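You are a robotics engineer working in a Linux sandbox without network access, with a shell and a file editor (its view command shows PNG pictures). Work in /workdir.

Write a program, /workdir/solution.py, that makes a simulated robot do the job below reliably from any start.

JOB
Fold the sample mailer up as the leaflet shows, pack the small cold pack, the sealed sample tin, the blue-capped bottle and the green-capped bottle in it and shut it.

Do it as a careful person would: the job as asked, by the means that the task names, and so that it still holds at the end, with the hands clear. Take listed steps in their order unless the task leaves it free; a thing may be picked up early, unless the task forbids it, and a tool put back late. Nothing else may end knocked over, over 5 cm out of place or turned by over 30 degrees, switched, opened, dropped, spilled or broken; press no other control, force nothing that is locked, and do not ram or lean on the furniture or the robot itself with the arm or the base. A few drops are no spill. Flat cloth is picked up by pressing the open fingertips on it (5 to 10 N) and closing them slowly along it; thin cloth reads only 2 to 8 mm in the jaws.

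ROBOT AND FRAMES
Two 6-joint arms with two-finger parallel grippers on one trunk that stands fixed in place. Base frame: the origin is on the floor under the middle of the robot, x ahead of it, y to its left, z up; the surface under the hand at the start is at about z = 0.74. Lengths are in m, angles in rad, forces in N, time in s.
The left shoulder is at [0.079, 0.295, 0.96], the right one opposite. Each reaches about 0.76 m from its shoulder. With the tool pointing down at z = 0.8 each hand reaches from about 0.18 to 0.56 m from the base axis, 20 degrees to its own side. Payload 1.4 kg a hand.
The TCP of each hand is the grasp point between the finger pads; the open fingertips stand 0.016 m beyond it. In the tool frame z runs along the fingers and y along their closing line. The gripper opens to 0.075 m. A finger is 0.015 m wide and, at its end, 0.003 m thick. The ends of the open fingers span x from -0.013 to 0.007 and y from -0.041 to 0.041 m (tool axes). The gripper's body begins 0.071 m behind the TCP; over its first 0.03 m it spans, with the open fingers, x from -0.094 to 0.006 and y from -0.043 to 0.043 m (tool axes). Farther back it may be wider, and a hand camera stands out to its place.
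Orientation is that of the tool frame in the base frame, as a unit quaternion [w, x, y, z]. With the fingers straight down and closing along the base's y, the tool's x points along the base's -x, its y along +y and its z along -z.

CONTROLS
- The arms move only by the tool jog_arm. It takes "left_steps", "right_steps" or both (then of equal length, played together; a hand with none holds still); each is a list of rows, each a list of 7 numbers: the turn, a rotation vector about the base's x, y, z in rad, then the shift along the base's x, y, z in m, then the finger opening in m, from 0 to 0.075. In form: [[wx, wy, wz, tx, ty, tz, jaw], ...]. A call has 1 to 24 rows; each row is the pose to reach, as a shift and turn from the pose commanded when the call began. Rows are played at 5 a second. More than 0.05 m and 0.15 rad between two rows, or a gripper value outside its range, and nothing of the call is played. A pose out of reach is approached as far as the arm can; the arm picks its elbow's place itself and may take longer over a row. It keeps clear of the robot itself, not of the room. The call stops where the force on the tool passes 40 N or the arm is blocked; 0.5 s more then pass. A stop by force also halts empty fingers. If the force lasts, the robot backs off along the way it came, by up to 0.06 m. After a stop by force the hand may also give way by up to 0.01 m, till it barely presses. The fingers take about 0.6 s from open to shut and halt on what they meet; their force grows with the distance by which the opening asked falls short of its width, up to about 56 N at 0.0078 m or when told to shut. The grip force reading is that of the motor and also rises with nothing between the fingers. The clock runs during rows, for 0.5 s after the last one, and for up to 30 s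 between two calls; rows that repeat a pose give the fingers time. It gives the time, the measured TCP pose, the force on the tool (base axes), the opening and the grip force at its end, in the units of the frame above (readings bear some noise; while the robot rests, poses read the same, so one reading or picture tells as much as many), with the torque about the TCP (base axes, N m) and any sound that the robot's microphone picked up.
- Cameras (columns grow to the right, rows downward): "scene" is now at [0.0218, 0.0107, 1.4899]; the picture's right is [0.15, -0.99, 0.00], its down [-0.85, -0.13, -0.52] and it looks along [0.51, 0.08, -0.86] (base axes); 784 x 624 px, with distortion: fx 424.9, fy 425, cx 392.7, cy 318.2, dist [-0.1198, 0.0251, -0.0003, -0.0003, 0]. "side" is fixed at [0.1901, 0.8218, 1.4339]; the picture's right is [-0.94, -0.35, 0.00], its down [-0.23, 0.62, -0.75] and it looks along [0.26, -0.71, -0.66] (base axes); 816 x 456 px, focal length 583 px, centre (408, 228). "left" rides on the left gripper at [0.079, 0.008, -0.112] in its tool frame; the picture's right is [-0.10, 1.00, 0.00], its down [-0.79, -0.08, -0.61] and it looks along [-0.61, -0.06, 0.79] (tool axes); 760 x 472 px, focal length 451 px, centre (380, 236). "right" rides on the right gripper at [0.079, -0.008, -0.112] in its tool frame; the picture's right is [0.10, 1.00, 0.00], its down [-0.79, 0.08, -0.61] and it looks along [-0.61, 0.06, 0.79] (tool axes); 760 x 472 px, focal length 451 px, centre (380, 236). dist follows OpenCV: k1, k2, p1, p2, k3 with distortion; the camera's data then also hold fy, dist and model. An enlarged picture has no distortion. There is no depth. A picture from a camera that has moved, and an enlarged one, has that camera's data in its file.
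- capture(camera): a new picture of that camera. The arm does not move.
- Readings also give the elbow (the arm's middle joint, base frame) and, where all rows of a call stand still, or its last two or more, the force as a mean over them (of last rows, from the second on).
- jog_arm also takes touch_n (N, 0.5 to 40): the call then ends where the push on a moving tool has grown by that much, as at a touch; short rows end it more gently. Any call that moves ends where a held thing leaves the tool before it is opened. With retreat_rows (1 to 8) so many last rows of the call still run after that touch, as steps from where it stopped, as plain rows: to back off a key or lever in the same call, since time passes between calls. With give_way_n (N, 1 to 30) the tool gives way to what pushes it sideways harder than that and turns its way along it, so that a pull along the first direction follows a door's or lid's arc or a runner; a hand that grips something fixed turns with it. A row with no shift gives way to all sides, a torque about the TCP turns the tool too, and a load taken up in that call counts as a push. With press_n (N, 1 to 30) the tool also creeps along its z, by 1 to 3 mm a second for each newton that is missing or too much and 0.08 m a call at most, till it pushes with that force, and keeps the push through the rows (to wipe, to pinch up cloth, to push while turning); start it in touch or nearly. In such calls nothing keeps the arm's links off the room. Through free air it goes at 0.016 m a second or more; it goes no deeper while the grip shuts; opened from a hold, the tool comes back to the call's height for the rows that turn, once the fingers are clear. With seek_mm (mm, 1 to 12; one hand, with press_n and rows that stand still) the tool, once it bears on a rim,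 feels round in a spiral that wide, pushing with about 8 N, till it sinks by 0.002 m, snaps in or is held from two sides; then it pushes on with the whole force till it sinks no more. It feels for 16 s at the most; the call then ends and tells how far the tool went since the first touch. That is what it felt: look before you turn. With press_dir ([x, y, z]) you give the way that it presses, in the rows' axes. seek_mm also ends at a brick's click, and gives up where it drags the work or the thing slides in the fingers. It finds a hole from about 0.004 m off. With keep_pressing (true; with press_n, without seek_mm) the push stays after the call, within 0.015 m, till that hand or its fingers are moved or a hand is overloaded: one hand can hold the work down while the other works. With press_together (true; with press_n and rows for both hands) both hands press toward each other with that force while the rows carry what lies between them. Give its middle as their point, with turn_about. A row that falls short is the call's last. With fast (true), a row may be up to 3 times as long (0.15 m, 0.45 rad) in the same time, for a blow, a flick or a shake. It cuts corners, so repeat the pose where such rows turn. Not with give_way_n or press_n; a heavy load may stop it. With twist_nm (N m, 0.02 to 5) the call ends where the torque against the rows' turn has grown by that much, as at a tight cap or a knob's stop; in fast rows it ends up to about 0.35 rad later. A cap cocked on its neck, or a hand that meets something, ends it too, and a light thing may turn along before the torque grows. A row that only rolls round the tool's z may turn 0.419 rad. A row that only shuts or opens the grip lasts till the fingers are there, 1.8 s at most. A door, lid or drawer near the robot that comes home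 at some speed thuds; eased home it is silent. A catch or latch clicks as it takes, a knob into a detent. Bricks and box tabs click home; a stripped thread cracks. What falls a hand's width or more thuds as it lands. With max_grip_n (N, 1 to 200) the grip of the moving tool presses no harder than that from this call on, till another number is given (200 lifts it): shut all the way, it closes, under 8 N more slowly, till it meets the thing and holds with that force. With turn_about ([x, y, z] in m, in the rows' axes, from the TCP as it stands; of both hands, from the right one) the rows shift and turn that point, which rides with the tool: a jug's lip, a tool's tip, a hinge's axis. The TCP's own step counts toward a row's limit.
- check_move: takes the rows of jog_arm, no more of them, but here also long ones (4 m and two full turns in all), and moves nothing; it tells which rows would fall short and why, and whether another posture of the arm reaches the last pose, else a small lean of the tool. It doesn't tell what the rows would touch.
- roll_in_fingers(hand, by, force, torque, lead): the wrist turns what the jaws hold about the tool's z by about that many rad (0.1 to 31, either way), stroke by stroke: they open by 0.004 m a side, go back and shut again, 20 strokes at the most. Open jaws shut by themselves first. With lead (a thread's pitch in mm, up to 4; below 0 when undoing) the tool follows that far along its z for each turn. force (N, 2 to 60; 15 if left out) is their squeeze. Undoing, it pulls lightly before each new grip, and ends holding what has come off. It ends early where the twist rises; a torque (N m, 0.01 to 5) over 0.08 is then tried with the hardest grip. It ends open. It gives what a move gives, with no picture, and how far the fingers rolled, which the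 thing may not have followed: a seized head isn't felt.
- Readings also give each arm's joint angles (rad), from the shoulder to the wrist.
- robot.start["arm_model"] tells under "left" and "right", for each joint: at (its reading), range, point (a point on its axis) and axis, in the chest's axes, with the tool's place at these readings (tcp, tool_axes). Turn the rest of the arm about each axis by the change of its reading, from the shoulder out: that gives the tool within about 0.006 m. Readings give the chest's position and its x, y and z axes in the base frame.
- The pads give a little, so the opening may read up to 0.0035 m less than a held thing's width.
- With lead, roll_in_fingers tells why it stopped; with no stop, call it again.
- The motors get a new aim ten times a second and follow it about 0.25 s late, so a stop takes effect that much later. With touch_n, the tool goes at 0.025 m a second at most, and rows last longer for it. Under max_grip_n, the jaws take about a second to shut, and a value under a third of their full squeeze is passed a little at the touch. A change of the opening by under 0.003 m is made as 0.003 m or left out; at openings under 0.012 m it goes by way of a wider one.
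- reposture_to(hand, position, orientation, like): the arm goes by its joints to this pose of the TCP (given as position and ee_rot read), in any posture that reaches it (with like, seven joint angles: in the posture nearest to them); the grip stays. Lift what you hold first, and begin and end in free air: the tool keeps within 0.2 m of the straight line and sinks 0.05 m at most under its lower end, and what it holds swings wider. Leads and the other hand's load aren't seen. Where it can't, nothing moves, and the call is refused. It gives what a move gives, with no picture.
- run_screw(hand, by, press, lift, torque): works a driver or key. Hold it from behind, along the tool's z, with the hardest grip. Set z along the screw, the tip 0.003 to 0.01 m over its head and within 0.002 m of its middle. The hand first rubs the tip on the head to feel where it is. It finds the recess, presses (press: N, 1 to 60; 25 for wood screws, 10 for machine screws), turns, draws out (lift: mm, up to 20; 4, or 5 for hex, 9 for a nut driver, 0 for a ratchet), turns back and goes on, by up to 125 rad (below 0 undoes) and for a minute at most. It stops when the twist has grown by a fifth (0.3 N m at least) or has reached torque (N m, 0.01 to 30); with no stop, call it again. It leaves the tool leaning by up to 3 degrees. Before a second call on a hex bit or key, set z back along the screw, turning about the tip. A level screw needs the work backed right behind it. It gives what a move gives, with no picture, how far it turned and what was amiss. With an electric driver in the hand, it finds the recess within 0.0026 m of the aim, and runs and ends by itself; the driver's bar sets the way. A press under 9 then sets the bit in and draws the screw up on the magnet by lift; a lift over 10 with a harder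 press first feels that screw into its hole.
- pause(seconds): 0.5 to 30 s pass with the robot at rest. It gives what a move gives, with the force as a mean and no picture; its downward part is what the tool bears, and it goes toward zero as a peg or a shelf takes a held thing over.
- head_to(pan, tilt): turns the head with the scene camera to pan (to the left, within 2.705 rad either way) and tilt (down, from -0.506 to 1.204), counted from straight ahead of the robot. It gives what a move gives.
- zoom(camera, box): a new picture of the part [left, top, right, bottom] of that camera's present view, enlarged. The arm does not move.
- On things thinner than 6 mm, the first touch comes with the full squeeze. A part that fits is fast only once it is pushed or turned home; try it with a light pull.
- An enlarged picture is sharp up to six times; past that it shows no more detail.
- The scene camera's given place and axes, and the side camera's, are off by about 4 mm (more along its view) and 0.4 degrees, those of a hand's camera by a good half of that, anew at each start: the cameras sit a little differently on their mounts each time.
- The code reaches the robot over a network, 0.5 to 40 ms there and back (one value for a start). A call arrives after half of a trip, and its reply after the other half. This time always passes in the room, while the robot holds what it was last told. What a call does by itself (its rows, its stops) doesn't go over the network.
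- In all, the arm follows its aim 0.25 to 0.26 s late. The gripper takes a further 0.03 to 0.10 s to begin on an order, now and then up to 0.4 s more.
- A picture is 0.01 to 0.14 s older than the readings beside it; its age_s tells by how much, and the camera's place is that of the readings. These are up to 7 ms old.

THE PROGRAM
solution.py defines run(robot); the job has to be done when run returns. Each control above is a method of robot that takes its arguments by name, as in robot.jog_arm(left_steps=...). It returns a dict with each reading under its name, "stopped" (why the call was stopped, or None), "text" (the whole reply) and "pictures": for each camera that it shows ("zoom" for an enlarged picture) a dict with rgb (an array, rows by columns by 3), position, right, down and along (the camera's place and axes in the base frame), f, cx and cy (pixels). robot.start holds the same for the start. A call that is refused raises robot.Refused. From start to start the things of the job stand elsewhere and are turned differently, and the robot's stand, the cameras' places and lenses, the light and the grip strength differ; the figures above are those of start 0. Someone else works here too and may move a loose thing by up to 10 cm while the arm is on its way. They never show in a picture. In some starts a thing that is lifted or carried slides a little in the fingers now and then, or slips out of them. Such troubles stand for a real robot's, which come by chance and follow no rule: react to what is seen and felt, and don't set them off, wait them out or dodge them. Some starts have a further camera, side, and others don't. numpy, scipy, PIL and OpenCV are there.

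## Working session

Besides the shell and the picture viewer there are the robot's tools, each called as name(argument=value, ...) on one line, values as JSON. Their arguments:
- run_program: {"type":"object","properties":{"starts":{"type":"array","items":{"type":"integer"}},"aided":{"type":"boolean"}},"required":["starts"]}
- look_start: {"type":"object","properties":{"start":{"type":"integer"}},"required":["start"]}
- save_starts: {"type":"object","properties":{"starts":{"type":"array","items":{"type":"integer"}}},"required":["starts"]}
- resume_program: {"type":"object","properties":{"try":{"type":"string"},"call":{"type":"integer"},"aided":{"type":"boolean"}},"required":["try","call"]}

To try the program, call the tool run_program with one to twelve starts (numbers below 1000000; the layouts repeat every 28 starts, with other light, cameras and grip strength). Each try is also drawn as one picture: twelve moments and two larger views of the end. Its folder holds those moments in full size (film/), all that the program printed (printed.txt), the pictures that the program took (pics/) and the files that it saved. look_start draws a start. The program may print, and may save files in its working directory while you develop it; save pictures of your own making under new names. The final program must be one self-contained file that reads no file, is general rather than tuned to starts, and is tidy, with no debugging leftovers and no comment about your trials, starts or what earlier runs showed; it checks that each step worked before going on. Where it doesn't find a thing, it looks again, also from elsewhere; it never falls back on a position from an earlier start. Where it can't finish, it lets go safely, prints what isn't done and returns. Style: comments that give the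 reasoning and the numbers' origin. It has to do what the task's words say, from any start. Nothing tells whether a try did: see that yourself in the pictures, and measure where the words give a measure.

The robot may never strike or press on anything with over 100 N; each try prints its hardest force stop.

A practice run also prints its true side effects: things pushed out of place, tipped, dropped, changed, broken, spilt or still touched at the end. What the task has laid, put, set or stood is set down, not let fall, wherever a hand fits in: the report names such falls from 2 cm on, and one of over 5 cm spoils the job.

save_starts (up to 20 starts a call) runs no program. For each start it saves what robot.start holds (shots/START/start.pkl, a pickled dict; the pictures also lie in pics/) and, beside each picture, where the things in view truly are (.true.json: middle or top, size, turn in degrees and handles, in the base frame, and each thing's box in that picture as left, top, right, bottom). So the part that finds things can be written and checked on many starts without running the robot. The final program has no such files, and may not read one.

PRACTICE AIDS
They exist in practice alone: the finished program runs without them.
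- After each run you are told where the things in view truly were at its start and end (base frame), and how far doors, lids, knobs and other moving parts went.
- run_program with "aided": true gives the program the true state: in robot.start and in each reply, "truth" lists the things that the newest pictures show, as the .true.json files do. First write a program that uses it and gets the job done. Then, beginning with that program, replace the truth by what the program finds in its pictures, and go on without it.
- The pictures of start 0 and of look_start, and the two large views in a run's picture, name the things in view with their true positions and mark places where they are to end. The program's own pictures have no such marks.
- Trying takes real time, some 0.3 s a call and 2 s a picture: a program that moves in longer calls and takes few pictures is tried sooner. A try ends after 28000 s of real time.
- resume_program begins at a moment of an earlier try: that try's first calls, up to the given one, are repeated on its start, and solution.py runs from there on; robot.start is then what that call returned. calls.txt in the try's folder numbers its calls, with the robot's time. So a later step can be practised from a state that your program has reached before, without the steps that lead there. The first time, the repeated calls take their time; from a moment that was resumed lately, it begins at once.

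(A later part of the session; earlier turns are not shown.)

```bash
cd /workdir && cat dev/job.py
```

```text
def wrench(force, arm_of_force):
    return np.r_[force, np.cross(arm_of_force, force)]


def lean(arm, out=0, back=0, yaw=0):
    """Fingers down; the hand leans out to its own side and back toward the robot (degrees)."""
    return ry(-back) @ rx(-arm.side * out) @ rz(-arm.side * yaw) @ DOWN


def facing(away, out, back=0):
    """Fingers that close along the level direction away, the hand leaning that way and toward the robot."""
    s = np.sign(away[1])
    return rz(np.degrees(np.arctan2(-s * away[0], s * away[1]))) @ ry(-back) @ rx(-s * out) @ DOWN


class Mailer:
    def __init__(self):
        self.origin, self.yaw = np.array([0.4, 0, TABLE]), 0.0
        self.angles = dict.fromkeys(list(PANELS)[1:], 0.0)

    @property
    def R(self):
        return rz(self.yaw)

    def at(self, *point):
        return self.origin + self.R @ point / 1000

    def local(self, p):
        return self.R.T @ (p - self.origin) * 1000


# Panels that are small enough for a fingertip on them to drag the blank (mm).
DRAG_POINTS = np.array([(x, s * y, 2) for x, y in ((0, 135), (87, 122), (-87, 122), (175, 115), (175, 45), (250, 55), (-87, 55), (87, 55))
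                        for s in (1, -1)])


class Job:
    def __init__(self, robot):
        self.rig = Rig(robot)
        self.box = Mailer()

    def drag_tracks(self, origin, yaw):
        """The two fingertips' tracks for as much of the way as one drag can go."""
        box = self.box
        start, end = box.origin + DRAG_POINTS @ box.R.T / 1000, origin + DRAG_POINTS @ rz(yaw).T / 1000
        best = -1, None
        for share in (1, 0.8, 0.6, 0.45, 0.3, 0.2):
            steps = np.linspace(0, share, 7)
            for k, lead in enumerate(DRAG_POINTS):
                track = np.array([start[k] + t * (end[k] - start[k]) + (DRAG_POINTS - lead) @ rz(box.yaw + t * (yaw - box.yaw)).T / 1000
                                  for t in steps])
                x, y = track[..., 0], track[..., 1]
                middle = (track[:, k] + np.array([rz(box.yaw + t * (yaw - box.yaw)) @ ([55, 0, 0] - lead) for t in steps]) / 1000)[:, 0]
                if middle.min() < min(middle[0], self.edge + 0.04) - 0.001:
                    continue
                usable = (x.min(0) > max(self.edge + 0.015, 0.26)) & (x.max(0) < 0.57)
                away = np.maximum(np.diff(x, axis=0), 0).sum(0)
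                apart = (y[:, :, None] - y[:, None] - 0.2 * np.abs(x[:, :, None] - x[:, None])).min(0)
                fit = usable & usable[:, None] & (apart > 0.13) & (y.min(0) > -0.1)[:, None] & (y.max(0) < 0.1)
                score = np.where(fit, 1 + 0.3 * share + np.minimum(apart, 0.22) - 2 * np.maximum(away, away[:, None]), -1)
                pair = np.unravel_index(score.argmax(), score.shape)
                if score[pair] > best[0]:
                    best = score[pair], [track[:, i] for i in pair], share, DRAG_POINTS[list(pair)].tolist(), away[list(pair)], apart[pair]
        if best[1] is None:
            raise Failed('no hold on the blank')
        print('drag', best[2:])
        self.planned = best[1][0][-1] - rz(box.yaw + best[2] * (yaw - box.yaw)) @ best[3][0] / 1000, box.yaw + best[2] * (yaw - box.yaw)
        return dict(zip(self.rig.arms, best[1]))

    def drag(self, origin, yaw):
        rig = self.rig
        tracks = self.drag_tracks(origin, yaw)
        rig.move({a: [(T[0] + [0, 0, 0.06], lean(a, 20, np.interp(T[:, 0].max(), [0.42, 0.57], [0, 15]), 60), 0), (T[0] + [0, 0, 0.008],)]
                  for a, T in tracks.items()})
        rig.settle(*rig.arms, within=0.003)
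        down = np.array([0, 0, -6.0])
        rig.move({a: [(T[0],), (None, None, None, down)] for a, T in tracks.items()}, speed=0.012, hold=1)
        paths = {}
        for a, T in tracks.items():
            pull = 5 * unit(np.gradient(T, axis=0) + 1e-9) * min(1, np.linalg.norm(T[-1] - T[0]) / 0.01)
            pull[:, 0] = np.minimum(pull[:, 0], 1.5)
            paths[a] = [(p, None, None, down + f) for p, f in zip(T, pull)]
        rig.move(paths, speed=0.06, hold=1)
        print('  dragged', [(a.force, (a.pose()[0] - a.aim[0]) * 1000) for a in rig.arms])
        rig.move({a: [(a.pose()[0], None, None, down / 2), (a.pose()[0] + [0, 0, 0.002],), (a.pose()[0] + [0, 0, 0.06],)] for a in rig.arms})

    def span_fold(self, arm, edge, away, back=12, grip=12, N=18):
        """edge: a point of the panel's free edge; away: the direction from its crease to that edge."""
        rig, box = self.rig, self.box
        away = box.R @ [*away, 0]
        axis = np.cross(away, UP)
        Q0 = rot(axis * np.radians(-2.4)) @ facing(away, 0, back)
        s = -np.sign(Q0[:, 1] @ away)
        inner = lambda Q, w: Q @ [0.007, s * w / 2, 0]
        pivot = box.at(*edge, 2) - 0.0705 * away
        p = pivot - inner(Q0, 0.075)
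        for _ in range(4):
            rig.move({arm: [(p + 0.06 * UP, Q0, 0.075), (p + 0.007 * UP,)]})
            rig.settle(arm)
            rig.move({arm: [(p,), (None, None, None, wrench(-10 * UP, Q0 @ [0.007, 0, 0]))]}, speed=0.012, hold=1)
            rig.go(arm, pivot - inner(Q0, 0.0705), push=wrench(-N * UP, inner(Q0, 0.03)))
            arm.jaw = 0
            rig.go(arm, push=arm.push, hold=5, max_grip_n=grip)
            w = np.clip(arm.width, 0.066, 0.072)
            print('  span', arm.width, end='')
            path = []
            for turn in np.arange(5, 41, 5):
                Q = rot(axis * np.radians(turn)) @ Q0
                path.append((pivot - inner(Q, w), Q, 0, wrench(-N * UP, inner(Q, w)) + np.r_[0, 0, 0, axis * 0.2 * min(turn / 25, 1)]))
            rig.move({arm: path}, hold=1)
            held = arm.width > 0.052
            print('  top', arm.width)
            arm.jaw = 0.075
            rig.go(arm, push=arm.push, hold=1, max_grip_n=200)
            rig.move({arm: [(arm.aim[0] + 0.002 * UP,), (arm.aim[0] + 0.03 * UP + 0.005 * away,), (p + 0.06 * UP, Q0)]})
            if held:
                return
        raise Failed('a flat panel could not be lifted')

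    def on_wall(self, side, y, angle, r, out, force=0):
        """A point of a path: the shut fingertips on the outer face of the front (side -1) or back wall."""
        box, a = self.box, np.radians(angle)
        along, normal = np.array([side * np.cos(a), 0, np.sin(a)]), np.array([-side * np.sin(a), 0, np.cos(a)])
        clear = 1.5 + 3 * abs(np.sin(np.radians(angle + out)))
        return box.at(*([54 * side, y, 1.5] + r * along - clear * normal)), facing(side * box.R[:, 0], out), 0, force * box.R @ normal

    def wall_arc(self, side, y, first, last, rest):
        """The path that takes a wall from one angle to another; rest: where it would stay by itself."""
        path = []
        for angle in np.linspace(first, last, 2 + int(abs(last - first) / 12)):
            r = np.interp(angle, [60, 140], [56, 52])
            out = np.interp(angle, *(([25, 60, 140], [55, 55, 52]) if side < 0 else ([45, 90, 140], [70, 52, 44])))
            path.append(self.on_wall(side, y, angle, r, out, np.clip(angle - rest, 0, 13 + 0.35 * angle) * 5 / r))
        return path

    def press_at(self, arm, point, Q, N, first=None, come=np.zeros(3)):
        rig = self.rig
        p = self.box.at(*point) + (0.003 * abs(Q[2, 1]) + 0.007 * abs(Q[2, 0])) * UP
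        rig.move({arm: [(p + come + 0.1 * UP, Q if first is None else first, 0), (p + come + 0.012 * UP,), (p + 0.008 * UP, Q)]})
        rig.settle(arm, within=0.003)
        rig.move({arm: [(p - 0.001 * UP,), (None, None, None, -N * UP)]}, speed=0.012, hold=1)
        print('  hold', self.box.local(arm.pose()[0]), arm.force)

    def let_up(self, arm, *shifts, Q=None):
        p = arm.pose()[0]
        self.rig.move({arm: [(p,), (p + 0.008 * UP, Q)] + [(p + d,) for d in shifts]})

    def crease(self, side, y, angle, seconds):
        rig, box = self.rig, self.box
        pusher = rig.arms[side < 0]
        Q, need = pusher.aim[1], (13 + 0.35 * angle) * 5 / 52
        extra = 0
        for k in range(6):
            x, _, z = box.local(pusher.pose()[0])
            r = np.hypot(side * x - 54, z - 1.5)
            now = np.degrees(np.arctan2(z - 1.5, side * x - 54) + 2 / r)
            print('  wall', round(now), round(r), round(extra, 1), pusher.force)
            if k and now > angle - 2:
                break
            extra = min(extra + (0.5 * np.radians(angle - now) * r if k else 0), 17)
            p, _, _, push = self.on_wall(side, y, angle, np.clip(r, 48, 55), 45, need + extra)
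            rig.move({pusher: [(p, Q, 0, push)]}, speed=0.04, hold=1)
        self.peek(box.at(0, 0, 40), half=200)
        rig.pause(seconds)
        rest = 0.667 * (angle - 12)
        rig.move({pusher: self.wall_arc(side, y, angle - 8, rest - 20, rest + 10)}, speed=0.08)

    def slip_under(self, arm, edge, away):
        rig = self.rig
        rig.move({arm: [(edge + 0.01 * away + 0.05 * UP, facing(away, 55), 0), (edge + 0.01 * away + 0.014 * UP,)]})
        rig.settle(arm, within=0.003)
        rig.go(arm, edge + 0.008 * away + 0.0075 * UP, speed=0.015)
        rig.settle(arm)
        rig.go(arm, edge - 0.008 * away + 0.009 * UP, speed=0.02)
        print('  under', self.box.local(arm.pose()[0]), arm.force)

    def raise_back(self, y=-30):
        rig, box = self.rig, self.box
        L, R = rig.arms
        X = box.R[:, 0]
        rig.move({L: [(box.at(295, y, 80), facing(X, 58), 0)]})
        self.press_at(R, (-28, y, 3), facing(-X, 33), 22)
        rig.go(L, box.at(295, y, 15))
        rig.settle(L)
        swing = [self.on_wall(1, y, a, np.interp(a, [14, 108], [200, 208]), np.interp(a, [44, 108], [60, 45]), 1) for a in np.linspace(14, 116, 10)]
        back = [self.on_wall(1, y, a, 205, out) for a, out in ((85, 52), (70, 58), (55, 64), (40, 68))]
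        rig.move({L: [(box.at(260, y, 12),)] + swing + swing[-1:] * 5 + back + [(box.at(190, y, 60), facing(X, 70))]}, speed=0.09)
        self.peek(box.at(0, 0, 40), half=200, update=True)
        rig.move({L: [(box.at(130, y, 36),)] + self.wall_arc(1, y, 40, 136, 42)}, speed=0.06)
        self.crease(1, y, 156, 25)
        self.let_up(R, 0.1 * UP - 0.05 * X)
        self.peek(box.at(0, 0, 40), half=200, update=True)

    def raise_front(self, y=-30):
        rig, box = self.rig, self.box
        L, R = rig.arms
        X = box.R[:, 0]
        rig.move({L: [(box.at(200, y, 90), facing(X, 55)), (box.at(190, y, 262), facing(X, 20, 40)), (box.at(-15, y, 258), facing(X, 0, 40)), (box.at(-15, y, 150), facing(X, 0, 22))],
                  R: [(box.at(-132, y, 60), facing(-X, 55), 0)]})
        self.press_at(L, (17, -10, 3), facing(X, 0, 27), 15, come=-0.025 * X)
        self.peek(box.at(0, 0, 40), half=200)
        self.slip_under(R, box.at(-118, y, 0), -X)
        rig.move({R: self.wall_arc(-1, y, 25, 138, 18)}, speed=0.06)
        self.crease(-1, y, 155, 25)
        self.let_up(L, 0.1 * UP - 0.025 * X)
        self.peek(box.at(0, 0, 40), half=200, update=True)

    def on_front(self, arm, y, angle=88, r=42):
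        """The pose of a hand that holds the front wall from its top edge."""
        box, a = self.box, np.radians(angle)
        return box.at(-54 - r * np.cos(a), y, 1.5 + r * np.sin(a)), box.R @ ry(angle - 90) @ lean(arm, 25, 0, 90)

    def take_front(self, arm, y):
        rig = self.rig
        p, Q = self.on_front(arm, y)
        rig.move({arm: [(p - 0.06 * Q[:, 2], Q, 0.04), (p,)]})
        rig.settle(arm, within=0.003)
        arm.jaw = 0
        rig.go(arm, hold=4, max_grip_n=200)
        print('  pinch', arm.width)
        self.grasp = self.box.local(arm.pose()[0]), self.box.yaw, arm.pose()[1]

    def leave_front(self, arm):
        p, Q = arm.aim
        self.rig.move({arm: [(None,), (None, None, 0.03), (None,), (None,), (p - 0.06 * Q[:, 2],)]})

    def carry(self, arm, origin, yaw, y=-20):
        rig, box = self.rig, self.box
        self.take_front(arm, y)
        path = []
        for box.origin, box.yaw in zip(np.linspace(box.origin, origin, 12), np.linspace(box.yaw, yaw, 12)):
            p, Q = self.on_front(arm, y)
            path.append((p + 0.006 * UP, Q))
        rig.move({arm: path + [(p + 0.002 * UP,)]}, speed=0.08)
        rig.settle(arm, within=0.003)
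        self.leave_front(arm)

    def on_ear(self, arm, end, angle, Q, force=True):
        """A point of a path: the shut fingertips on the outer face of a front (end -1) or back ear."""
        box, s, a = self.box, arm.side, np.radians(angle)
        r, z = np.interp(angle, [90, 150], [41, 38]), np.interp(angle, [80, 120], [22, 17])
        wall = np.radians(box.angles['front wall' if end < 0 else 'back wall'])
        along, normal = np.array([-end * np.sin(a), s * np.cos(a), 0]), np.array([-end * np.cos(a), -s * np.sin(a), 0])
        clear = 1.5 + 6 * abs(Q[:, 0] @ normal) + 3 * abs(Q[:, 1] @ normal)
        p = np.array([end * (54 + z / np.tan(wall)), s * 100.2, z]) + r * along - clear * normal
        return box.at(*p), box.R @ Q, 0, force * np.clip(angle + 25, 0, 22 + 0.35 * angle) * 1.5 / r * box.R @ normal

    def fold_ear(self, arm, end, angle=141):
        rig, box = self.rig, self.box
        aside = box.R @ [0, 0.05 * arm.side, 0]
        if end > 0:
            Q = lean(arm, 54, 10)
            p = self.on_ear(arm, end, box.angles[arm.name + ' back ear'] - 22, Q)[0]
            rig.move({arm: [(p + aside + 0.05 * UP, box.R @ Q, 0), (p + 0.6 * aside,), (p,)]})
            rig.move({arm: [self.on_ear(arm, end, a, Q) for a in np.linspace(box.angles[arm.name + ' back ear'], 80, 8)]}, speed=0.05, hold=3)
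            rig.go(arm, arm.aim[0] + 1.6 * aside + 0.02 * UP)
            first, turn = 15, lambda a: lean(arm, 36, 27, 88)
            rig.go(arm, R=box.R @ turn(0))
        else:
            first, turn = box.angles[arm.name + ' front ear'] - 22, lambda a: lean(arm, 42, np.interp(a, [40, 140], [20, -8]), np.interp(a, [90, 160], [90, 60]))
        p, Q = self.on_ear(arm, end, first, turn(first))[:2]
        rig.move({arm: [(p + aside + 0.04 * UP, Q, 0), (p + 0.4 * aside,), (p,)]})
        rig.track(arm, [self.on_ear(arm, end, a, turn(a)) for a in [*np.arange(first + 22, angle - 8, 16), angle, angle]], speed=0.06)
        self.peek(box.at(0, 100 * arm.side, 30), half=150)
        rig.pause(15)
        arm.bias[:] = 0
        rig.move({arm: [self.on_ear(arm, end, a, turn(a), False) for a in (115, 90, 65)]}, speed=0.08)
        rig.go(arm, arm.aim[0] + 1.2 * aside + 0.04 * UP)

    def straighten(self, arm):
        rig, box, s = self.rig, self.box, arm.side
        rig.move({arm: [(box.at(0, 170 * s, 190), box.R @ lean(arm, 45, 38)), (box.at(150, 125 * s, 190),), (box.at(150, 65 * s, 182),)]})
        rig.move({arm: [(box.at(55, 65 * s, 188),)]}, speed=0.08, hold=2)
        print('  nudge', box.local(arm.pose()[0]), arm.force)
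        self.peek(box.at(0, 50 * s, 30), half=170)
        rig.move({arm: [(box.at(115, 65 * s, 186),), (box.at(115, 150 * s, 195),), (box.at(0, 200 * s, 150),)]}, speed=0.08)
        self.peek(box.at(0, 50 * s, 30), half=170, update=True)

    def beside(self, arm, y, z, out, jaw=0, push=(0, 0), back=22, x=-8):
        """A point of a path at the arm's own side wall; y, z: where the outer fingertip is."""
        box, s = self.box, arm.side
        Q = box.R @ rx(-s * out) @ ry(-back) @ DOWN
        return box.at(x, s * y, z) - s * jaw / 2 * Q[:, 1], Q, jaw, box.R @ [0, s * push[0], push[1]]

    def follow(self, holder):
        """The box goes with the hand that holds it."""
        box = self.box
        p, Q = holder.pose()
        box.yaw = self.grasp[1] + np.degrees(rotvec(Q @ self.grasp[2].T)[2])
        box.origin[:2] = (p - box.R @ self.grasp[0] / 1000)[:2]
        print('  follow', box.origin, round(box.yaw, 1))

    def swing_side(self, arm, holder):
        rig, box = self.rig, self.box
        p = holder.aim[0]
        rig.move({arm: [self.beside(arm, 260, 70, 55, back=5, x=-22), self.beside(arm, 256, 13, 55, back=5, x=-22)], holder: [(None,), (p + 0.028 * UP,)]})
        rig.settle(arm, holder, within=0.003)
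        rig.go(arm, *self.beside(arm, 222, 10, 55, back=5, x=-22), speed=0.05)
        rig.move({holder: [(p,), (None, None, None, -12 * UP)]}, speed=0.04)
        self.follow(holder)
        path = []
        for angle in np.linspace(10, 90, 8):
            a, r = np.radians(angle), np.interp(angle, [10, 90], [121, 112])
            path.append(self.beside(arm, 103.3 + r * np.cos(a) + 4 * np.sin(a), 1.5 + r * np.sin(a) - 3 * np.cos(a), np.interp(angle, [50, 90], [55, 45]),
                                    push=(-np.sin(a), np.cos(a)), back=min(22, angle / 2), x=np.interp(angle, [10, 90], [-22, -8])))
        rig.move({arm: path}, speed=0.08)
        self.follow(holder)
        path = []
        for angle in np.arange(0, 106, 15):
            a, r = np.radians(angle), 38
            path.append(self.beside(arm, 103.3 - r * np.sin(a) + 4 * np.cos(a), 66.4 + r * np.cos(a) + 4 * np.sin(a), np.interp(angle, [0, 90], [45, 30]),
                                    push=(-3.5 * np.cos(a), -3.5 * np.sin(a))))
        rig.track(arm, path, speed=0.06)
        self.peek(box.at(0, 100 * arm.side, 50), half=150)
        rig.pause(10)
        arm.bias[:] = 0
        rig.move({arm: [self.beside(arm, 85, 95, 36), self.beside(arm, 125, 100, 45), self.beside(arm, 180, 82, 45)]}, speed=0.1)

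    def over(self, arm, y, z, out, jaw, push):
        """As beside, but y, z: where the inner fingertip is."""
        p, Q, _, push = self.beside(arm, y, z, out, 0, push)
        return p + arm.side * jaw / 2 * Q[:, 1], Q, jaw, push

    def roll_side(self, arm, holder):
        rig, box = self.rig, self.box
        rig.go(arm, *self.over(arm, 155, 102, 45, 0.07, (0, 0)), hold=3)
        for part in ([(100, 102, 36, 0.07, (-1, -0.5)), (64, 94, 26, 0.07, (-1, -1.5))],
                     [(56, 78, 19, 0.07, (0, -2.5)), (54, 63, 12, 0.066, (0, -3))],
                     [(55, 44, 6, 0.054, (0, -3))], [(63, 28, 2, 0.044, (0, -2))], [(76, 16, 0, 0.03, (0, -1))]):
            self.follow(holder)
            rig.track(arm, [self.over(arm, *k) for k in part], speed=0.05)
            print('  roll', box.local(arm.pose()[0]), box.local(arm.aim[0]), arm.width, arm.force)
            self.peek(box.at(0, 100 * arm.side, 50), half=130)
        arm.bias[:] = 0
        for jaw in (0.02, 0.013, 0):
            rig.go(arm, *self.beside(arm, 105 - 4 * (jaw == 0), 13, 0, jaw), hold=1 + 5 * (jaw == 0))
            print('  squeezed', box.local(arm.pose()[0]), arm.width, arm.force)
            self.peek(box.at(0, 100 * arm.side, 50), half=130)
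        rig.move({arm: [(None, None, 0.03), (None,), (None,), (arm.aim[0] - 0.1 * arm.aim[1][:, 2],)]})
        self.peek(box.at(0, 100 * arm.side, 50), half=130, update=True)
```

```bash
cd /workdir && cat dev/model.py dev/e_job.py dev/x.py dev/build.sh dev/dbg.py
```

```text
# ---------------------------------------------------------------- the mailer
def mirrored(half):
    return half + [(x, -y) for x, y in half[::-1] if y]


# name: parent, a point of the crease, the direction away from it, outline (flat blank, mm)
PANELS = {
    'base': (None, None, None, mirrored([(-54, 103.3), (54, 103.3)])),
    'front wall': ('base', (-54, 0), (-1, 0), mirrored(
        [(-108.3, 0), (-109.8, 5.6), (-113.8, 9.6), (-119.3, 11.2), (-119.3, 100.2), (-54, 100.2)])),
    'back wall': ('base', (54, 0), (1, 0), mirrored([(54, 100.2), (118.6, 100.2)])),
    'lid': ('back wall', (118.6, 0), (1, 0), mirrored([(118.6, 91.6), (223, 91.6)])),
    'flap': ('lid', (223, 0), (1, 0), mirrored(
        [(223, 87.7), (262, 87.7), (270, 86.2), (277.6, 81.4), (282.4, 74.2), (284, 65.8)]))}
for name, s in SIDE.items():
    for part, parent, y, outline in (
            ('front ear', 'front wall', 100.2, [(-57.5, 100.2), (-117.1, 100.2), (-116, 124.8), (-101.6, 150), (-60.5, 150)]),
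            ('back ear', 'back wall', 100.2, [(57.5, 100.2), (117.1, 100.2), (116, 124.8), (101.6, 150), (60.5, 150)]),
            ('outer wall', 'base', 103.3, [(-55.6, 103.3), (-55.6, 168.2), (55.6, 168.2), (55.6, 103.3)]),
            ('wall top', name + ' outer wall', 168.2, [(-52, 168.2), (-52, 175.1), (52, 175.1), (52, 168.2)]),
            ('inner wall', name + ' wall top', 175.1, [(-51.6, 175.1), (-47.8, 238), (47.8, 238), (51.6, 175.1)]),
            ('wing', 'lid', 91.6, [(121.3, 91.6), (124.3, 103), (128.3, 112), (134.2, 120.8), (142.2, 129.8), (153, 139),
                                 (166.6, 148.3), (198.3, 148.3), (218.8, 91.6)])):
        PANELS[name + ' ' + part] = parent, (0, s * y), (0, s), [(x, s * y) for x, y in outline]


def panel_frames(angles):
    """For each panel (R, t): a point p of the flat blank lies at R p + t (mm, the mailer's frame)."""
    frames = {'base': (np.eye(3), np.zeros(3))}
    for name, (parent, point, away, _) in PANELS.items():
        if parent:
            R, t = frames[parent]
            pivot = np.array([*point, 1.5])
            Q = R @ rot(np.radians(angles.get(name, 0)) * np.array([away[1], -away[0], 0.0]))
            frames[name] = Q, R @ pivot + t - Q @ pivot
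    return frames

def _peek(self,p=None,half=130,cam='side',update=False,tag=''):
    rig=self.rig
    r=rig.robot.capture(camera=cam) if cam in('left','right') else zoom_at(rig.robot,cam,rig.sidev if cam=='side' else rig.scene,self.box.at(0,0,30) if p is None else p,half)
    print('   truth',tag,tr(r))
    if update:
        for t in r['truth']:
            if t['name']=='sample mailer': self.box.origin=np.array([*t['centre'][:2],0.74]); self.box.yaw=(t['yaw']+90+90)%360-90
            if 'now' in t and t['name'][14:].replace('lid wing','wing').replace('tuck ','') in self.box.angles: self.box.angles[t['name'][14:].replace('lid wing','wing').replace('tuck ','')]=t['now']
    rig.o,rig.Rm=self.box.origin,self.box.R
    return r
Job.peek=_peek
def resume(robot,path):
    global rig,L,R,job,box
    job=load_state(robot,path)
    if isinstance(job,Rig):
        rig=job; job=Job.__new__(Job); job.rig=rig; job.box=Mailer(); job.edge=0.285
        job.box.origin=rig.o; job.box.yaw=np.degrees(np.arctan2(rig.Rm[1,0],rig.Rm[0,0]))
    rig=job.rig; L,R=rig.arms; box=job.box
    for a in rig.arms: a.push=np.r_[a.push,np.zeros(6)][:6]
def guard(f):
    def run(robot):
        try: f(robot)
        except Failed as e: print('FAILED',e)
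    return run
def tip(a): return box.local(a.pose()[0]).round(1)
DRY=os.getcwd()=='/tmp/dry'
def fake(**k):
    if DRY:
        for n,v in k.items(): setattr(box,n,v)
        rig.o,rig.Rm=box.origin,box.R
@guard
def run(robot):
    resume(robot,'/workdir/runs/056_start0/state_rolled.pkl')
    job.follow(R)
    job.peek(cam='right')
    v=View(robot.capture(camera='right')['pictures']['right']); zoom_at(robot,'right',v,box.at(0,95,15),110)
    rig.move({L:[job.beside(L,112,90,0,0.026),job.beside(L,112,14,0,0.026)]}); rig.settle(L)
    for g in (6,12):
        L.jaw=0
        rig.go(L,hold=6,max_grip_n=g); print(g,tip(L),L.force,L.width)
        job.peek(box.at(0,100,50),half=110)
        rig.go(L,push=-6*UP,hold=2); print(g,tip(L),L.force,L.width)
        job.peek(box.at(0,100,50),half=110)
        rig.go(L,None,None,0.026,hold=3)
        job.peek(box.at(0,100,50),half=110)
    rig.go(L,*job.beside(L,112,100,0,0.026))
    zoom_at(robot,'right',v,box.at(0,95,15),110)
    job.peek(box.at(0,100,50),half=110,update=True)
    save_state(job,'seated')
#!/bin/bash
cd /workdir; cat dev/core.py dev/model.py dev/blank.py dev/job.py dev/dbg.py dev/e_job.py "$@" > solution.py; python3 -m py_compile solution.py

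import pickle, os, glob
np.set_printoptions(precision=4, suppress=True, linewidth=200)
def save_state(obj, name):
    _reg()
    rig = getattr(obj, 'rig', obj); robot = rig.robot; rig.robot = None; rep = rig.reply; rig.reply = None
    pickle.dump(obj, open(f'state_{name}.pkl', 'wb')); rig.robot = robot; rig.reply = rep
    print('CHECKPOINT', name, 'time', rep['time'])
def load_state(robot, path):
    _reg()
    obj = pickle.load(open(path, 'rb')); rig = getattr(obj, 'rig', obj); rig.robot = robot; rig.reply = robot.start
    return obj
def zoom_at(robot, cam, view, P, half):
    u, v = view.project(P); H, W = view.rgb.shape[:2]; a = half; b = half * H / W
    u = np.clip(u, a, W - a); v = np.clip(v, b, H - b)
    return robot.zoom(camera=cam, box=[int(u - a), int(v - b), int(u + a), int(v + b)])
def short(n): return ''.join(w[0] for w in n[14:].split()).upper() if n[14:] not in ('lid',) else 'lid'
def tr(r):
    t = r.get('truth', []); m = [x for x in t if x['name'] == 'sample mailer']
    return (f"{m[0]['centre']} y{m[0]['yaw'] + 90} t{m[0]['tilt']} " if m else '') + ' '.join(f"{short(x['name'])}={x['now']:.0f}" for x in sorted(t, key=lambda x: x['name']) if 'now' in x and abs(x['now']) > 0.6)
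import sys, types
def _reg():
    m = types.ModuleType('devmod'); m.__dict__.update(globals()); sys.modules['devmod'] = m
    for v in list(globals().values()):
        if isinstance(v, type) and v.__module__ in ('<run_path>', 'devmod'): v.__module__ = 'devmod'
```

```bash
cd /workdir && ls runs/058_start0 runs/058_start0/pics | head -60 && cat runs/058_start0/printed.txt | tail -40 && tail -3 runs/058_start0/calls.txt && cat dev/mont.py dev/dry.py dev/e_cal.py dev/blank.py dev/geo.py dev/off.py
```

```text
runs/058_start0:
calls.txt
film
film.png
pics
printed.txt
solution.py
state_seated.pkl

runs/058_start0/pics:
310_zoom.json
310_zoom.png
311_right.json
311_right.png
312_right.json
312_right.png
313_zoom.json
313_zoom.png
319_zoom.json
319_zoom.png
321_zoom.json
321_zoom.png
323_zoom.json
323_zoom.png
325_zoom.json
325_zoom.png
327_zoom.json
327_zoom.png
329_zoom.json
329_zoom.png
331_zoom.json
331_zoom.png
332_zoom.json
332_zoom.png
  follow [ 0.4285 -0.0039  0.74  ] -0.2
   truth  [0.43, -0.005, 0.741] y0.0 t0 BW=87 FW=88 LBE=90 LFE=90 LIW=109 LOW=90 LWT=70 RFE=-42
6 [-7.7 99.3 15.4] [-1.8  0.2  1.3] 0.0092
   truth  [0.43, -0.005, 0.741] y0.0 t0 BW=87 FW=88 LBE=90 LFE=90 LIW=107 LOW=90 LWT=73 RFE=-42
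6 [-8.6 99.8 15.3] [-2.2  1.1  6.9] 0.0092
   truth  [0.43, -0.005, 0.741] y0.0 t0 BW=87 FW=88 LBE=90 LFE=90 LIW=107 LOW=90 LWT=73 RFE=-42
   truth  [0.43, -0.005, 0.741] y0.0 t0 BW=87 FW=88 LBE=90 LFE=90 LIW=102 LOW=90 LWT=77 RFE=-42
12 [-7.2 99.4 12.9] [-1.5 -0.1  0.7] 0.0092
   truth  [0.43, -0.005, 0.742] y0.0 t0 BW=87 FW=88 LBE=90 LFE=90 LIW=102 LOW=90 LWT=78 RFE=-42
12 [ -8.2 100.5  12.4] [-0.7 -0.1  5.4] 0.0092
   truth  [0.43, -0.005, 0.741] y0.0 t0 BW=87 FW=88 LBE=90 LFE=90 LIW=102 LOW=90 LWT=78 RFE=-42
   truth  [0.43, -0.005, 0.742] y0.0 t0 BW=87 FW=88 LBE=90 LFE=90 LIW=101 LOW=90 LWT=78 RFE=-42
   truth  [0.43, -0.005, 0.742] y0.0 t0 BW=87 FW=88 LBE=90 LFE=90 LIW=101 LOW=90 LWT=78 lid=-21 RFE=-42
CHECKPOINT seated time 504.1
282 504.1 s jog_arm
283 504.1 s zoom
284 504.1 s zoom
import sys
from PIL import Image, ImageDraw
# usage: mont.py cols width files...
cols=int(sys.argv[1]); w=int(sys.argv[2]); fs=sys.argv[3:]
ims=[Image.open(f).convert('RGB') for f in fs]
ims=[i.resize((w,int(i.size[1]*w/i.size[0])),Image.LANCZOS) for i in ims]
rows=[ims[k:k+cols] for k in range(0,len(ims),cols)]
H=sum(max(i.size[1] for i in r) for r in rows)
W=Image.new('RGB',(cols*w,H)); y=0; k=0
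for r in rows:
    for c,i in enumerate(r):
        W.paste(i,(c*w,y)); ImageDraw.Draw(W).text((c*w+3,y+3),fs[k].split('/')[-1][:-4],fill=(255,255,0)); k+=1
    y+=max(i.size[1] for i in r)
W.save('/tmp/m.png')
"""dry run of solution.py against an ideal robot: python errors, IK misses, arm-arm and beam gaps"""
import sys, os, pickle, numpy as np
os.makedirs('/tmp/dry',exist_ok=True); os.chdir('/tmp/dry')
G={'__name__':'devmod'}; exec(open('/workdir/solution.py').read(),G); exec(open('/workdir/dev/geo.py').read(),G)
class Fake:
    class Refused(Exception): pass
    def __init__(s):
        s.s0=pickle.load(open('/workdir/shots/0/start.pkl','rb')); s.arms={n:G['Arm'](n,s.s0) for n in ('left','right')}
        s.t=0; s.n=0; s.jaw={n:0.075 for n in s.arms}; s.start=dict(s.s0); s.rig=None
        s.truth=None
    def sync(s,rig):
        s.rig=rig
        for a in rig.arms: b=s.arms[a.name]; b.q=a.q.copy(); b.cmd=a.cmd; s.jaw[a.name]=a.jaw
    def reply(s):
        r={'time':round(s.t,1),'stopped':None,'text':'','pictures':{k:s.s0['pictures']['scene' if k=='zoom' else k] for k in ('left','right','scene','side','zoom')}}
        o,Rm=s.rig.o,s.rig.Rm
        r['truth']=[{'name':'sample mailer','centre':[*o[:2].round(3).tolist(),0.741],'yaw':round(np.degrees(np.arctan2(Rm[1,0],Rm[0,0]))-90),'tilt':0}]+[{'name':'sample mailer '+n,'now':float(os.environ.get('ANG',30))} for n in G['PANELS'] if n!='base' and os.environ.get('ANG')]
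        for n,a in s.arms.items():
            p,R=a.chain(a.q)[:2]; r[n+'_joint angles']=list(np.insert(a.q,2,0)); r[n+'_position']=list(p); r[n+'_ee_rot']=G['to_quat'](R)
            r[n+'_gripper_width']=s.jaw[n] if s.jaw[n]>0 else 0.06; r[n+'_wrist_force']=[0,0,0]; r[n+'_torque']=[0,0,0]; r[n+'_gripper_force']=0
        return r
    def goto(s,n,p,R):
        a=s.arms[n]; a.q,miss=a.solve(p+R@G['TIP'],R,a.q); return miss
    def check(s):
        S={n:G['arm_spheres'](a,a.q,s.jaw[n]) for n,a in s.arms.items()}
        return G['gap'](S['left'],S['right']),min(G['beam'](x) for x in S.values())
    def jog_arm(s,**k):
        s.n+=1; rows={n:k[n+'_steps'] for n in s.arms if n+'_steps' in k}; c0={n:s.arms[n].cmd for n in rows}; worst=((999,),999); miss=0
        for i in range(len(next(iter(rows.values())))):
            for n in rows:
                r=rows[n][i]; a=s.arms[n]; a.cmd=(c0[n][0]+r[3:6],G['rot'](r[:3])@c0[n][1]); miss=max(miss,s.goto(n,*a.cmd)); s.jaw[n]=r[6]
            s.t+=0.2
            if i%3==0 or i==len(rows[n])-1:
                g,b=s.check(); worst=(min(worst[0],g),min(worst[1],b))
        s.t+=0.5
        if worst[0][0]<25 or worst[1]<15 or miss>0.003: print(f'  DRY call {s.n}: gap {worst[0]} beam {worst[1]} miss {miss:.3f}', [f.lineno for f in __import__('traceback').extract_stack()[1:-3]][-2:])
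        return s.reply()
    def reposture_to(s,hand,position,orientation,like=None):
        s.arms[hand].cmd=(np.array(position),G['from_quat'](orientation)); s.goto(hand,*s.arms[hand].cmd); s.t+=2; return s.reply()
    def pause(s,seconds): s.t+=seconds; return s.reply()
    def capture(s,camera): return s.reply()
    def zoom(s,camera,box): return s.reply()
    def head_to(s,**k): return s.reply()
robot=Fake(); ls=G['load_state']
def load_state(rb,path):
    obj=ls(rb,path); rb.sync(getattr(obj,'rig',obj)); return obj
G['load_state']=load_state; G['save_state']=lambda *a: None
G['run'](robot); print('dry time',round(robot.t),'calls',robot.n)
def run(robot):
    rig=Rig(robot); L,R=rig.arms
    t=[t for t in robot.start['truth'] if t['name']=='sample mailer'][0]
    o=np.array([*t['centre'][:2],0.74]); Rm=rz(t['yaw']+90)
    rig.scene=View(robot.start['pictures']['scene']); rig.sidev=View(robot.start['pictures']['side']); rig.o=o; rig.Rm=Rm
    for a in rig.arms: rig.reposture(a,np.array([0.3,0.4*a.side,0.96]),DOWN)
    for a in rig.arms:
        s=a.side
        for k,(x,y,z,roll,pitch,yaw) in enumerate([(-.03,.12,.10,0,-15,20),(-.04,.06,.07,35,-10,0),(0,.12,.07,40,0,60),(.02,.04,.08,10,-35,40),(-.07,.0,.07,0,0,-20),(-.06,.1,.07,0,-30,90),(0.02,.1,.06,20,-40,-10)]):
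            rig.go(a,o+[x,y*s,z],rx(-s*roll)@ry(pitch)@rz(-s*yaw)@DOWN,0.0,speed=0.2)
            e=(a.pose()[0]-a.aim[0])*1000; rig.settle(a); print('err',e.round(1),((a.pose()[0]-a.aim[0])*1000).round(1),(a.bias*1000).round(0))
            if sight(rig,a,o,Rm): res=a.calibrate()
        print(res.round(1),(a.cal*1000).round(1))
        rig.go(a,[0.33,0.36*s,0.9],DOWN,speed=0.2)
    save_state(rig,'cal')

# ---------------------------------------------------------------- the flat blank
OUTLINE = [
    [(-108.3, 0), (-109.8, 5.6), (-113.8, 9.6), (-119.3, 11.2), (-119.3, 100.2)],
    [(-117.1, 100.2), (-116, 124.8), (-101.6, 150), (-60.5, 150)],
    [(-55.6, 152), (-55.6, 168.7)], [(-51.9, 168.7), (-47.8, 237)],
    [(47.8, 237), (51.9, 168.7)], [(55.5, 168.7), (55.5, 152)],
    [(61.5, 150), (101.6, 150), (116, 124.8), (117.1, 100.2)],
    [(124.3, 103), (128.3, 112), (134.2, 120.8), (142.2, 129.8), (153, 139), (166.6, 148.3), (198.3, 148.3),
     (218.3, 93.3)],
    [(224.5, 87.7), (262, 87.7), (270, 86.2), (277.6, 81.4), (282.4, 74.2), (284, 65.8), (284, 0)],
    [(17, 94.5), (40, 94.5), (40, 99), (17, 99), (17, 94.5)],
    [(-40, 94.5), (-17, 94.5), (-17, 99), (-40, 99), (-40, 94.5)]]


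def outline_samples(step=3.0):
    P, N = [], []
    for k, line in enumerate(OUTLINE):
        for a, b in zip(np.array(line[:-1], float), np.array(line[1:], float)):
            length = np.linalg.norm(b - a)
            d = (b - a) / length
            n = max(1, int((length - 2) / step))
            for t in (np.arange(n) + 0.5) / n:
                p = a + d * (1 + t * (length - 2))
                for s in (1, -1):
                    P.append([p[0] / 1000, s * p[1] / 1000, BOARD])
                    N.append([-d[1], s * d[0], 0])
    return np.array(P), np.array(N)


EDGE_POINTS, EDGE_NORMALS = outline_samples()


def card_maps(rgb):
    """How card-coloured each pixel is (0 to 1), and where the robot's black parts hide the view."""
    f = cv2.GaussianBlur(rgb.astype(np.float32), (0, 0), 0.8)
    brown, light = f[..., 0] - 0.5 * (f[..., 1] + f[..., 2]), f.mean(2)
    card = brown > 0.6 * np.percentile(brown, 99)
    brown /= max(np.median(brown[card]), 1.0)
    box = np.ones((7, 7), np.uint8)
    dark = ((light < 0.5 * np.median(light[card])) & (brown < 0.3)).astype(np.uint8)
    return np.clip(brown, 0, 1), cv2.dilate(cv2.morphologyEx(dark, cv2.MORPH_OPEN, box), box).astype(np.float32)


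def fit_camera(view, P, N, radii=(60, 40, 25, 12, 6, 4, 3)):
    """The camera pose at which the edge points P (outward normals N) lie on the card's edges."""
    card, dark = card_maps(view.rgb)
    c, R = view.c, view.R
    for r in np.repeat(radii, 2):
        uv = view.project(P, c, R)
        along = view.project(P + 1e-3 * np.cross([0, 0, 1], N), c, R) - uv
        n = unit(np.c_[along[:, 1], -along[:, 0]] + 1e-9)
        n *= np.sign((n * (view.project(P + 1e-3 * N, c, R) - uv)).sum(1))[:, None]
        ds = max(0.5, r / 20)
        s = np.arange(-r - 2 * ds, r + 2.1 * ds, ds)
        line = uv[:, None] + s[None, :, None] * n[:, None]
        g, hidden = view.sample(card, line), view.sample(dark, line, 1) > 0
        cross = (g[:, :-1] >= 0.5) & (g[:, 1:] < 0.5) & ~hidden[:, :-1] & ~hidden[:, 1:]
        at = s[:-1] + ds * (g[:, :-1] - 0.5) / np.maximum(g[:, :-1] - g[:, 1:], 1e-6)
        ok = cross.any(1) & ((P - c) @ R[:, 2] > 0.03)
        y = at[np.arange(len(P)), np.argmin(np.where(cross, np.abs(at), 1e9), 1)][ok]
        J = np.stack([((view.project(P[ok], c + e[:3], rot(e[3:]) @ R) - uv[ok]) * n[ok]).sum(1) / 1e-5
                      for e in 1e-5 * np.eye(6)], 1)
        w = np.ones(len(y))
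        for _ in range(5):
            H = J.T @ (J * w[:, None])
            x = np.linalg.solve(H + r * r * np.diag([1e3] * 3 + [10.0] * 3), J.T @ (w * y))
            w = 1 / (1 + ((y - J @ x) / (r / 5)) ** 2) ** 2
        c, R = c + x[:3], rot(x[3:]) @ R
    seen = ~hidden.any(1)
    return c, R, H, int((np.abs(y) < 1.5).sum()), int(seen.sum())


def sight(rig, arm, origin, Rm):
    rig.pause()
    view = View(rig.robot.capture(camera=arm.name)['pictures'][arm.name])
    mount = arm.mount(view)
    view.c, view.R = arm.camera(mount, arm.q)
    c, R, H, good, seen = fit_camera(view, origin + EDGE_POINTS @ Rm.T, EDGE_NORMALS @ Rm.T)
    print('sight', arm.name, good, seen, ((c - view.c) * 1000).round(1), np.degrees(rotvec(R @ view.R.T)).round(1))
    if good < 80 or good < 0.7 * seen:
        return False
    # The model's own scatter (0.6 mm, 0.002 rad at the hand) comes on top of the fit's.
    cov = 10 * np.linalg.inv(H + np.eye(6)) + np.diag([0.0006 ** 2] * 3 + [0.002 ** 2] * 3)
    arm.sights.append((arm.q.copy(), mount, c, R, np.linalg.cholesky(np.linalg.inv(cov)).T))
    return True
# offline clearance model and drawing (dev only)
import pickle
def _line(a,b,n): return [np.array(a,float)+(np.array(b,float)-a)*t for t in np.linspace(0,1,n)]
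def hand_spheres(jaw):
    """tool frame about the shut tips, mm: x,y,z,r,tag (0 tip, 1 finger, 2 body, 3 camera)"""
    S=[]
    for s in (1,-1):
        for h in (1.5,6,12,18,25,32,40,48,56,63,70,77):
            t=3+0.12*h if h<25 else min(24,6+0.4*(h-25)); w=6+h if h<=56 else min(97,62+(h-56)*2.5)
            r=min(t/2,4)
            for x in np.linspace(6-r,-w+r,int((w+6)/9)+2):
                for y in {r,t-r}: S.append([x,s*(jaw*500+y),-h,r,0 if h<20 else 1])
    for x in np.linspace(-87,-4,7):
        for y in np.linspace(-31,31,5): S.append([x,y,-91,12,2])
    for h in range(110,200,15): S.append([-44,0,-h,29,2])
    S.append([-82,0,-115,15,2])
    for x in range(-10,70,10): S.append([x,0,-138,6,3])
    S.append([85,0,-138,20,3])
    return np.array(S)
def arm_spheres(a,q,jaw):
    p,R,axes,pts=a.chain(q); tip=p+R@TIP
    S=hand_spheres(jaw); out=np.c_[tip+S[:,:3]@R.T/1000,S[:,3]/1000,S[:,4]]
    ex=[]
    for d in (0.0,0.015,0.028): ex.append([*(pts[4]+d*axes[4]),0.034,4])
    for P in _line(pts[3],pts[4]+0.0*axes[4],5): ex.append([*P,0.034,4])
    for d in (-0.015,0.015): ex.append([*(pts[3]+d*axes[3]),0.036,4])
    for P in _line(pts[3],pts[2],9)[1:]: ex.append([*P,0.04,5])
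    out=np.r_[out,ex]
    # carry over to the calibrated pose
    pt,Rt,_=a.tip(q); out[:,:3]=(out[:,:3]-tip)@(Rt@R.T).T+pt
    return out
def poly_dist(P,poly):
    """P in the flat blank's frame (mm) to the panel's mid-plane polygon"""
    A=np.array(poly,float); B=np.roll(A,-1,0); d=B-A
    t=np.clip(((P[:,None,:2]-A)*d).sum(2)/(d*d).sum(1),0,1)
    e=np.linalg.norm(P[:,None,:2]-A-t[...,None]*d,axis=2).min(1)
    c=((A[:,1]>P[:,1:2])!=(B[:,1]>P[:,1:2]))&(P[:,0:1]<A[:,0]+d[:,0]*(P[:,1:2]-A[:,1])/np.where(d[:,1]==0,1e-9,d[:,1]))
    e[c.sum(1)%2==1]=0
    return np.hypot(e,P[:,2]-1.5)-1.5
TAGS=['tip','finger','body','cam','wrist','forearm']
def clearance(S,o,Rm,angles,below=8):
    P=(S[:,:3]-o)@Rm*1000; out={}
    for n,(Q,t) in panel_frames(angles).items():
        d=poly_dist((P-t)@Q,PANELS[n][3])-S[:,3]*1000; k=d.argmin()
        if d[k]<below: out[n]=(round(d[k]),TAGS[int(S[k,4])])
    m=S[:,4]>0; z=P[m,2]-S[m,3]*1000
    if z.min()<30 and S[m][z.argmin(),4]>1: out['table']=(round(z.min()),TAGS[int(S[m][z.argmin(),4])])
    return out
def gap(S,T):
    d=np.linalg.norm(S[:,None,:3]-T[None,:,:3],axis=2)-S[:,None,3]-T[None,:,3]; i,j=np.unravel_index(d.argmin(),d.shape)
    return round(d[i,j]*1000),TAGS[int(S[i,4])],TAGS[int(T[j,4])]
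def draw(Ss,o,Rm,angles,size=380,scale=0.75,title=''):
    ims=[]
    for V in (np.array([[0,-1,0],[-1,0,0],[0,0,-1.]]),np.array([[0,-1,0],[0,0,-1],[1,0,0.]]),np.array([[-1,0,0],[0,0,-1],[0,-1,0.]])):
        im=np.full((size,size,3),255,np.uint8); items=[]; c=np.array([20,0,110])
        uv=lambda P: ((P-c)@V[:2].T*scale+size/2).astype(np.int32)
        for n,(Q,t) in panel_frames(angles).items():
            P=np.array([[*p,1.5] for p in PANELS[n][3]])@Q.T+t; items.append((P.mean(0)@V[2],'p',uv(P)))
        for k,S in enumerate(Ss):
            P=(S[:,:3]-o)@Rm*1000
            for p,r,g in zip(P,S[:,3],S[:,4]): items.append((p@V[2],'s',(uv(p),max(1,int(r*1000*scale)),(200-25*int(g),120,60) if k==0 else (60,120,200-25*int(g)))))
        for _,kind,d in sorted(items,key=lambda x:-x[0]):
            if kind=='p': cv2.fillPoly(im,[d],(140,190,225))
            else: cv2.circle(im,tuple(map(int,d[0])),d[1],d[2],-1)
        for _,kind,d in items:
            if kind=='p': cv2.polylines(im,[d],True,(0,0,0),1)
        ims.append(im)
    im=np.hstack(ims); cv2.putText(im,title,(4,14),0,0.45,(0,0,200)); return im
def offline(start=0):
    s=pickle.load(open(f'/workdir/shots/{start}/start.pkl','rb')); return [Arm(n,s) for n in SIDE]
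def beam(S):
    d=np.hypot(np.maximum(S[:,0]-0.153,0),np.maximum(np.abs(S[:,2]-0.862)-0.031,0))-S[:,3]; return round(d.min()*1000)
import numpy as np
np.set_printoptions(precision=2,suppress=True,linewidth=200)
for f in ('core','model','geo'): exec(open(f'/workdir/dev/{f}.py').read())
L,R=offline()
o=np.array([0.37,0,0.74]); Rm=np.eye(3)
def M(x,y,z): return o+Rm@np.array([x,y,z])/1000
def H(a,yaw=0,out=0,back=0): return Rm@ry(-back)@rx(-a.side*out)@rz(-a.side*yaw)@DOWN
def put(a,p,Q,jaw=0):
    best=min((a.solve(p,Q,np.array(q0)) for q0 in (a.q_aim,[0.7*a.side,0.7,1.7,0.3,1.57,0],)),key=lambda x:x[1]); a.q_aim=best[0]
    return arm_spheres(a,best[0],jaw),best[0],best[1]
def pushed(a,q,f,jaw): return arm_spheres(a,q+a.tip(q)[2][:3].T@np.array(f,float)/STIFFNESS,jaw)
def on(panel,ang,pt,Q=np.eye(3)):
    Rp,t=panel_frames(ang)[panel]; return M(*(Rp@np.array(pt,float)+t)),Rm@Rp@Q
def low(S):
    m=S[:,4]>1; z=S[m,2]-S[m,3]-0.74; k=z.argmin(); return round(z[k]*1000),TAGS[int(S[m][k,4])]
def show(tag,a,p,Q,jaw,ang,below=3):
    S,q,m=put(a,p,Q,jaw); c=clearance(S,o,Rm,ang,below); c.pop('table',0)
    print(tag,f'miss{m*1000:.0f}',q.round(2),'low',low(S),'beam',beam(S),c); return S
```

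```bash
cd /workdir && python3 dev/mont.py 2 700 runs/058_start0/pics/312_right.png runs/058_start0/pics/313_zoom.png runs/058_start0/pics/331_zoom.png runs/058_start0/pics/332_zoom.png
```

```text
(no output)
```

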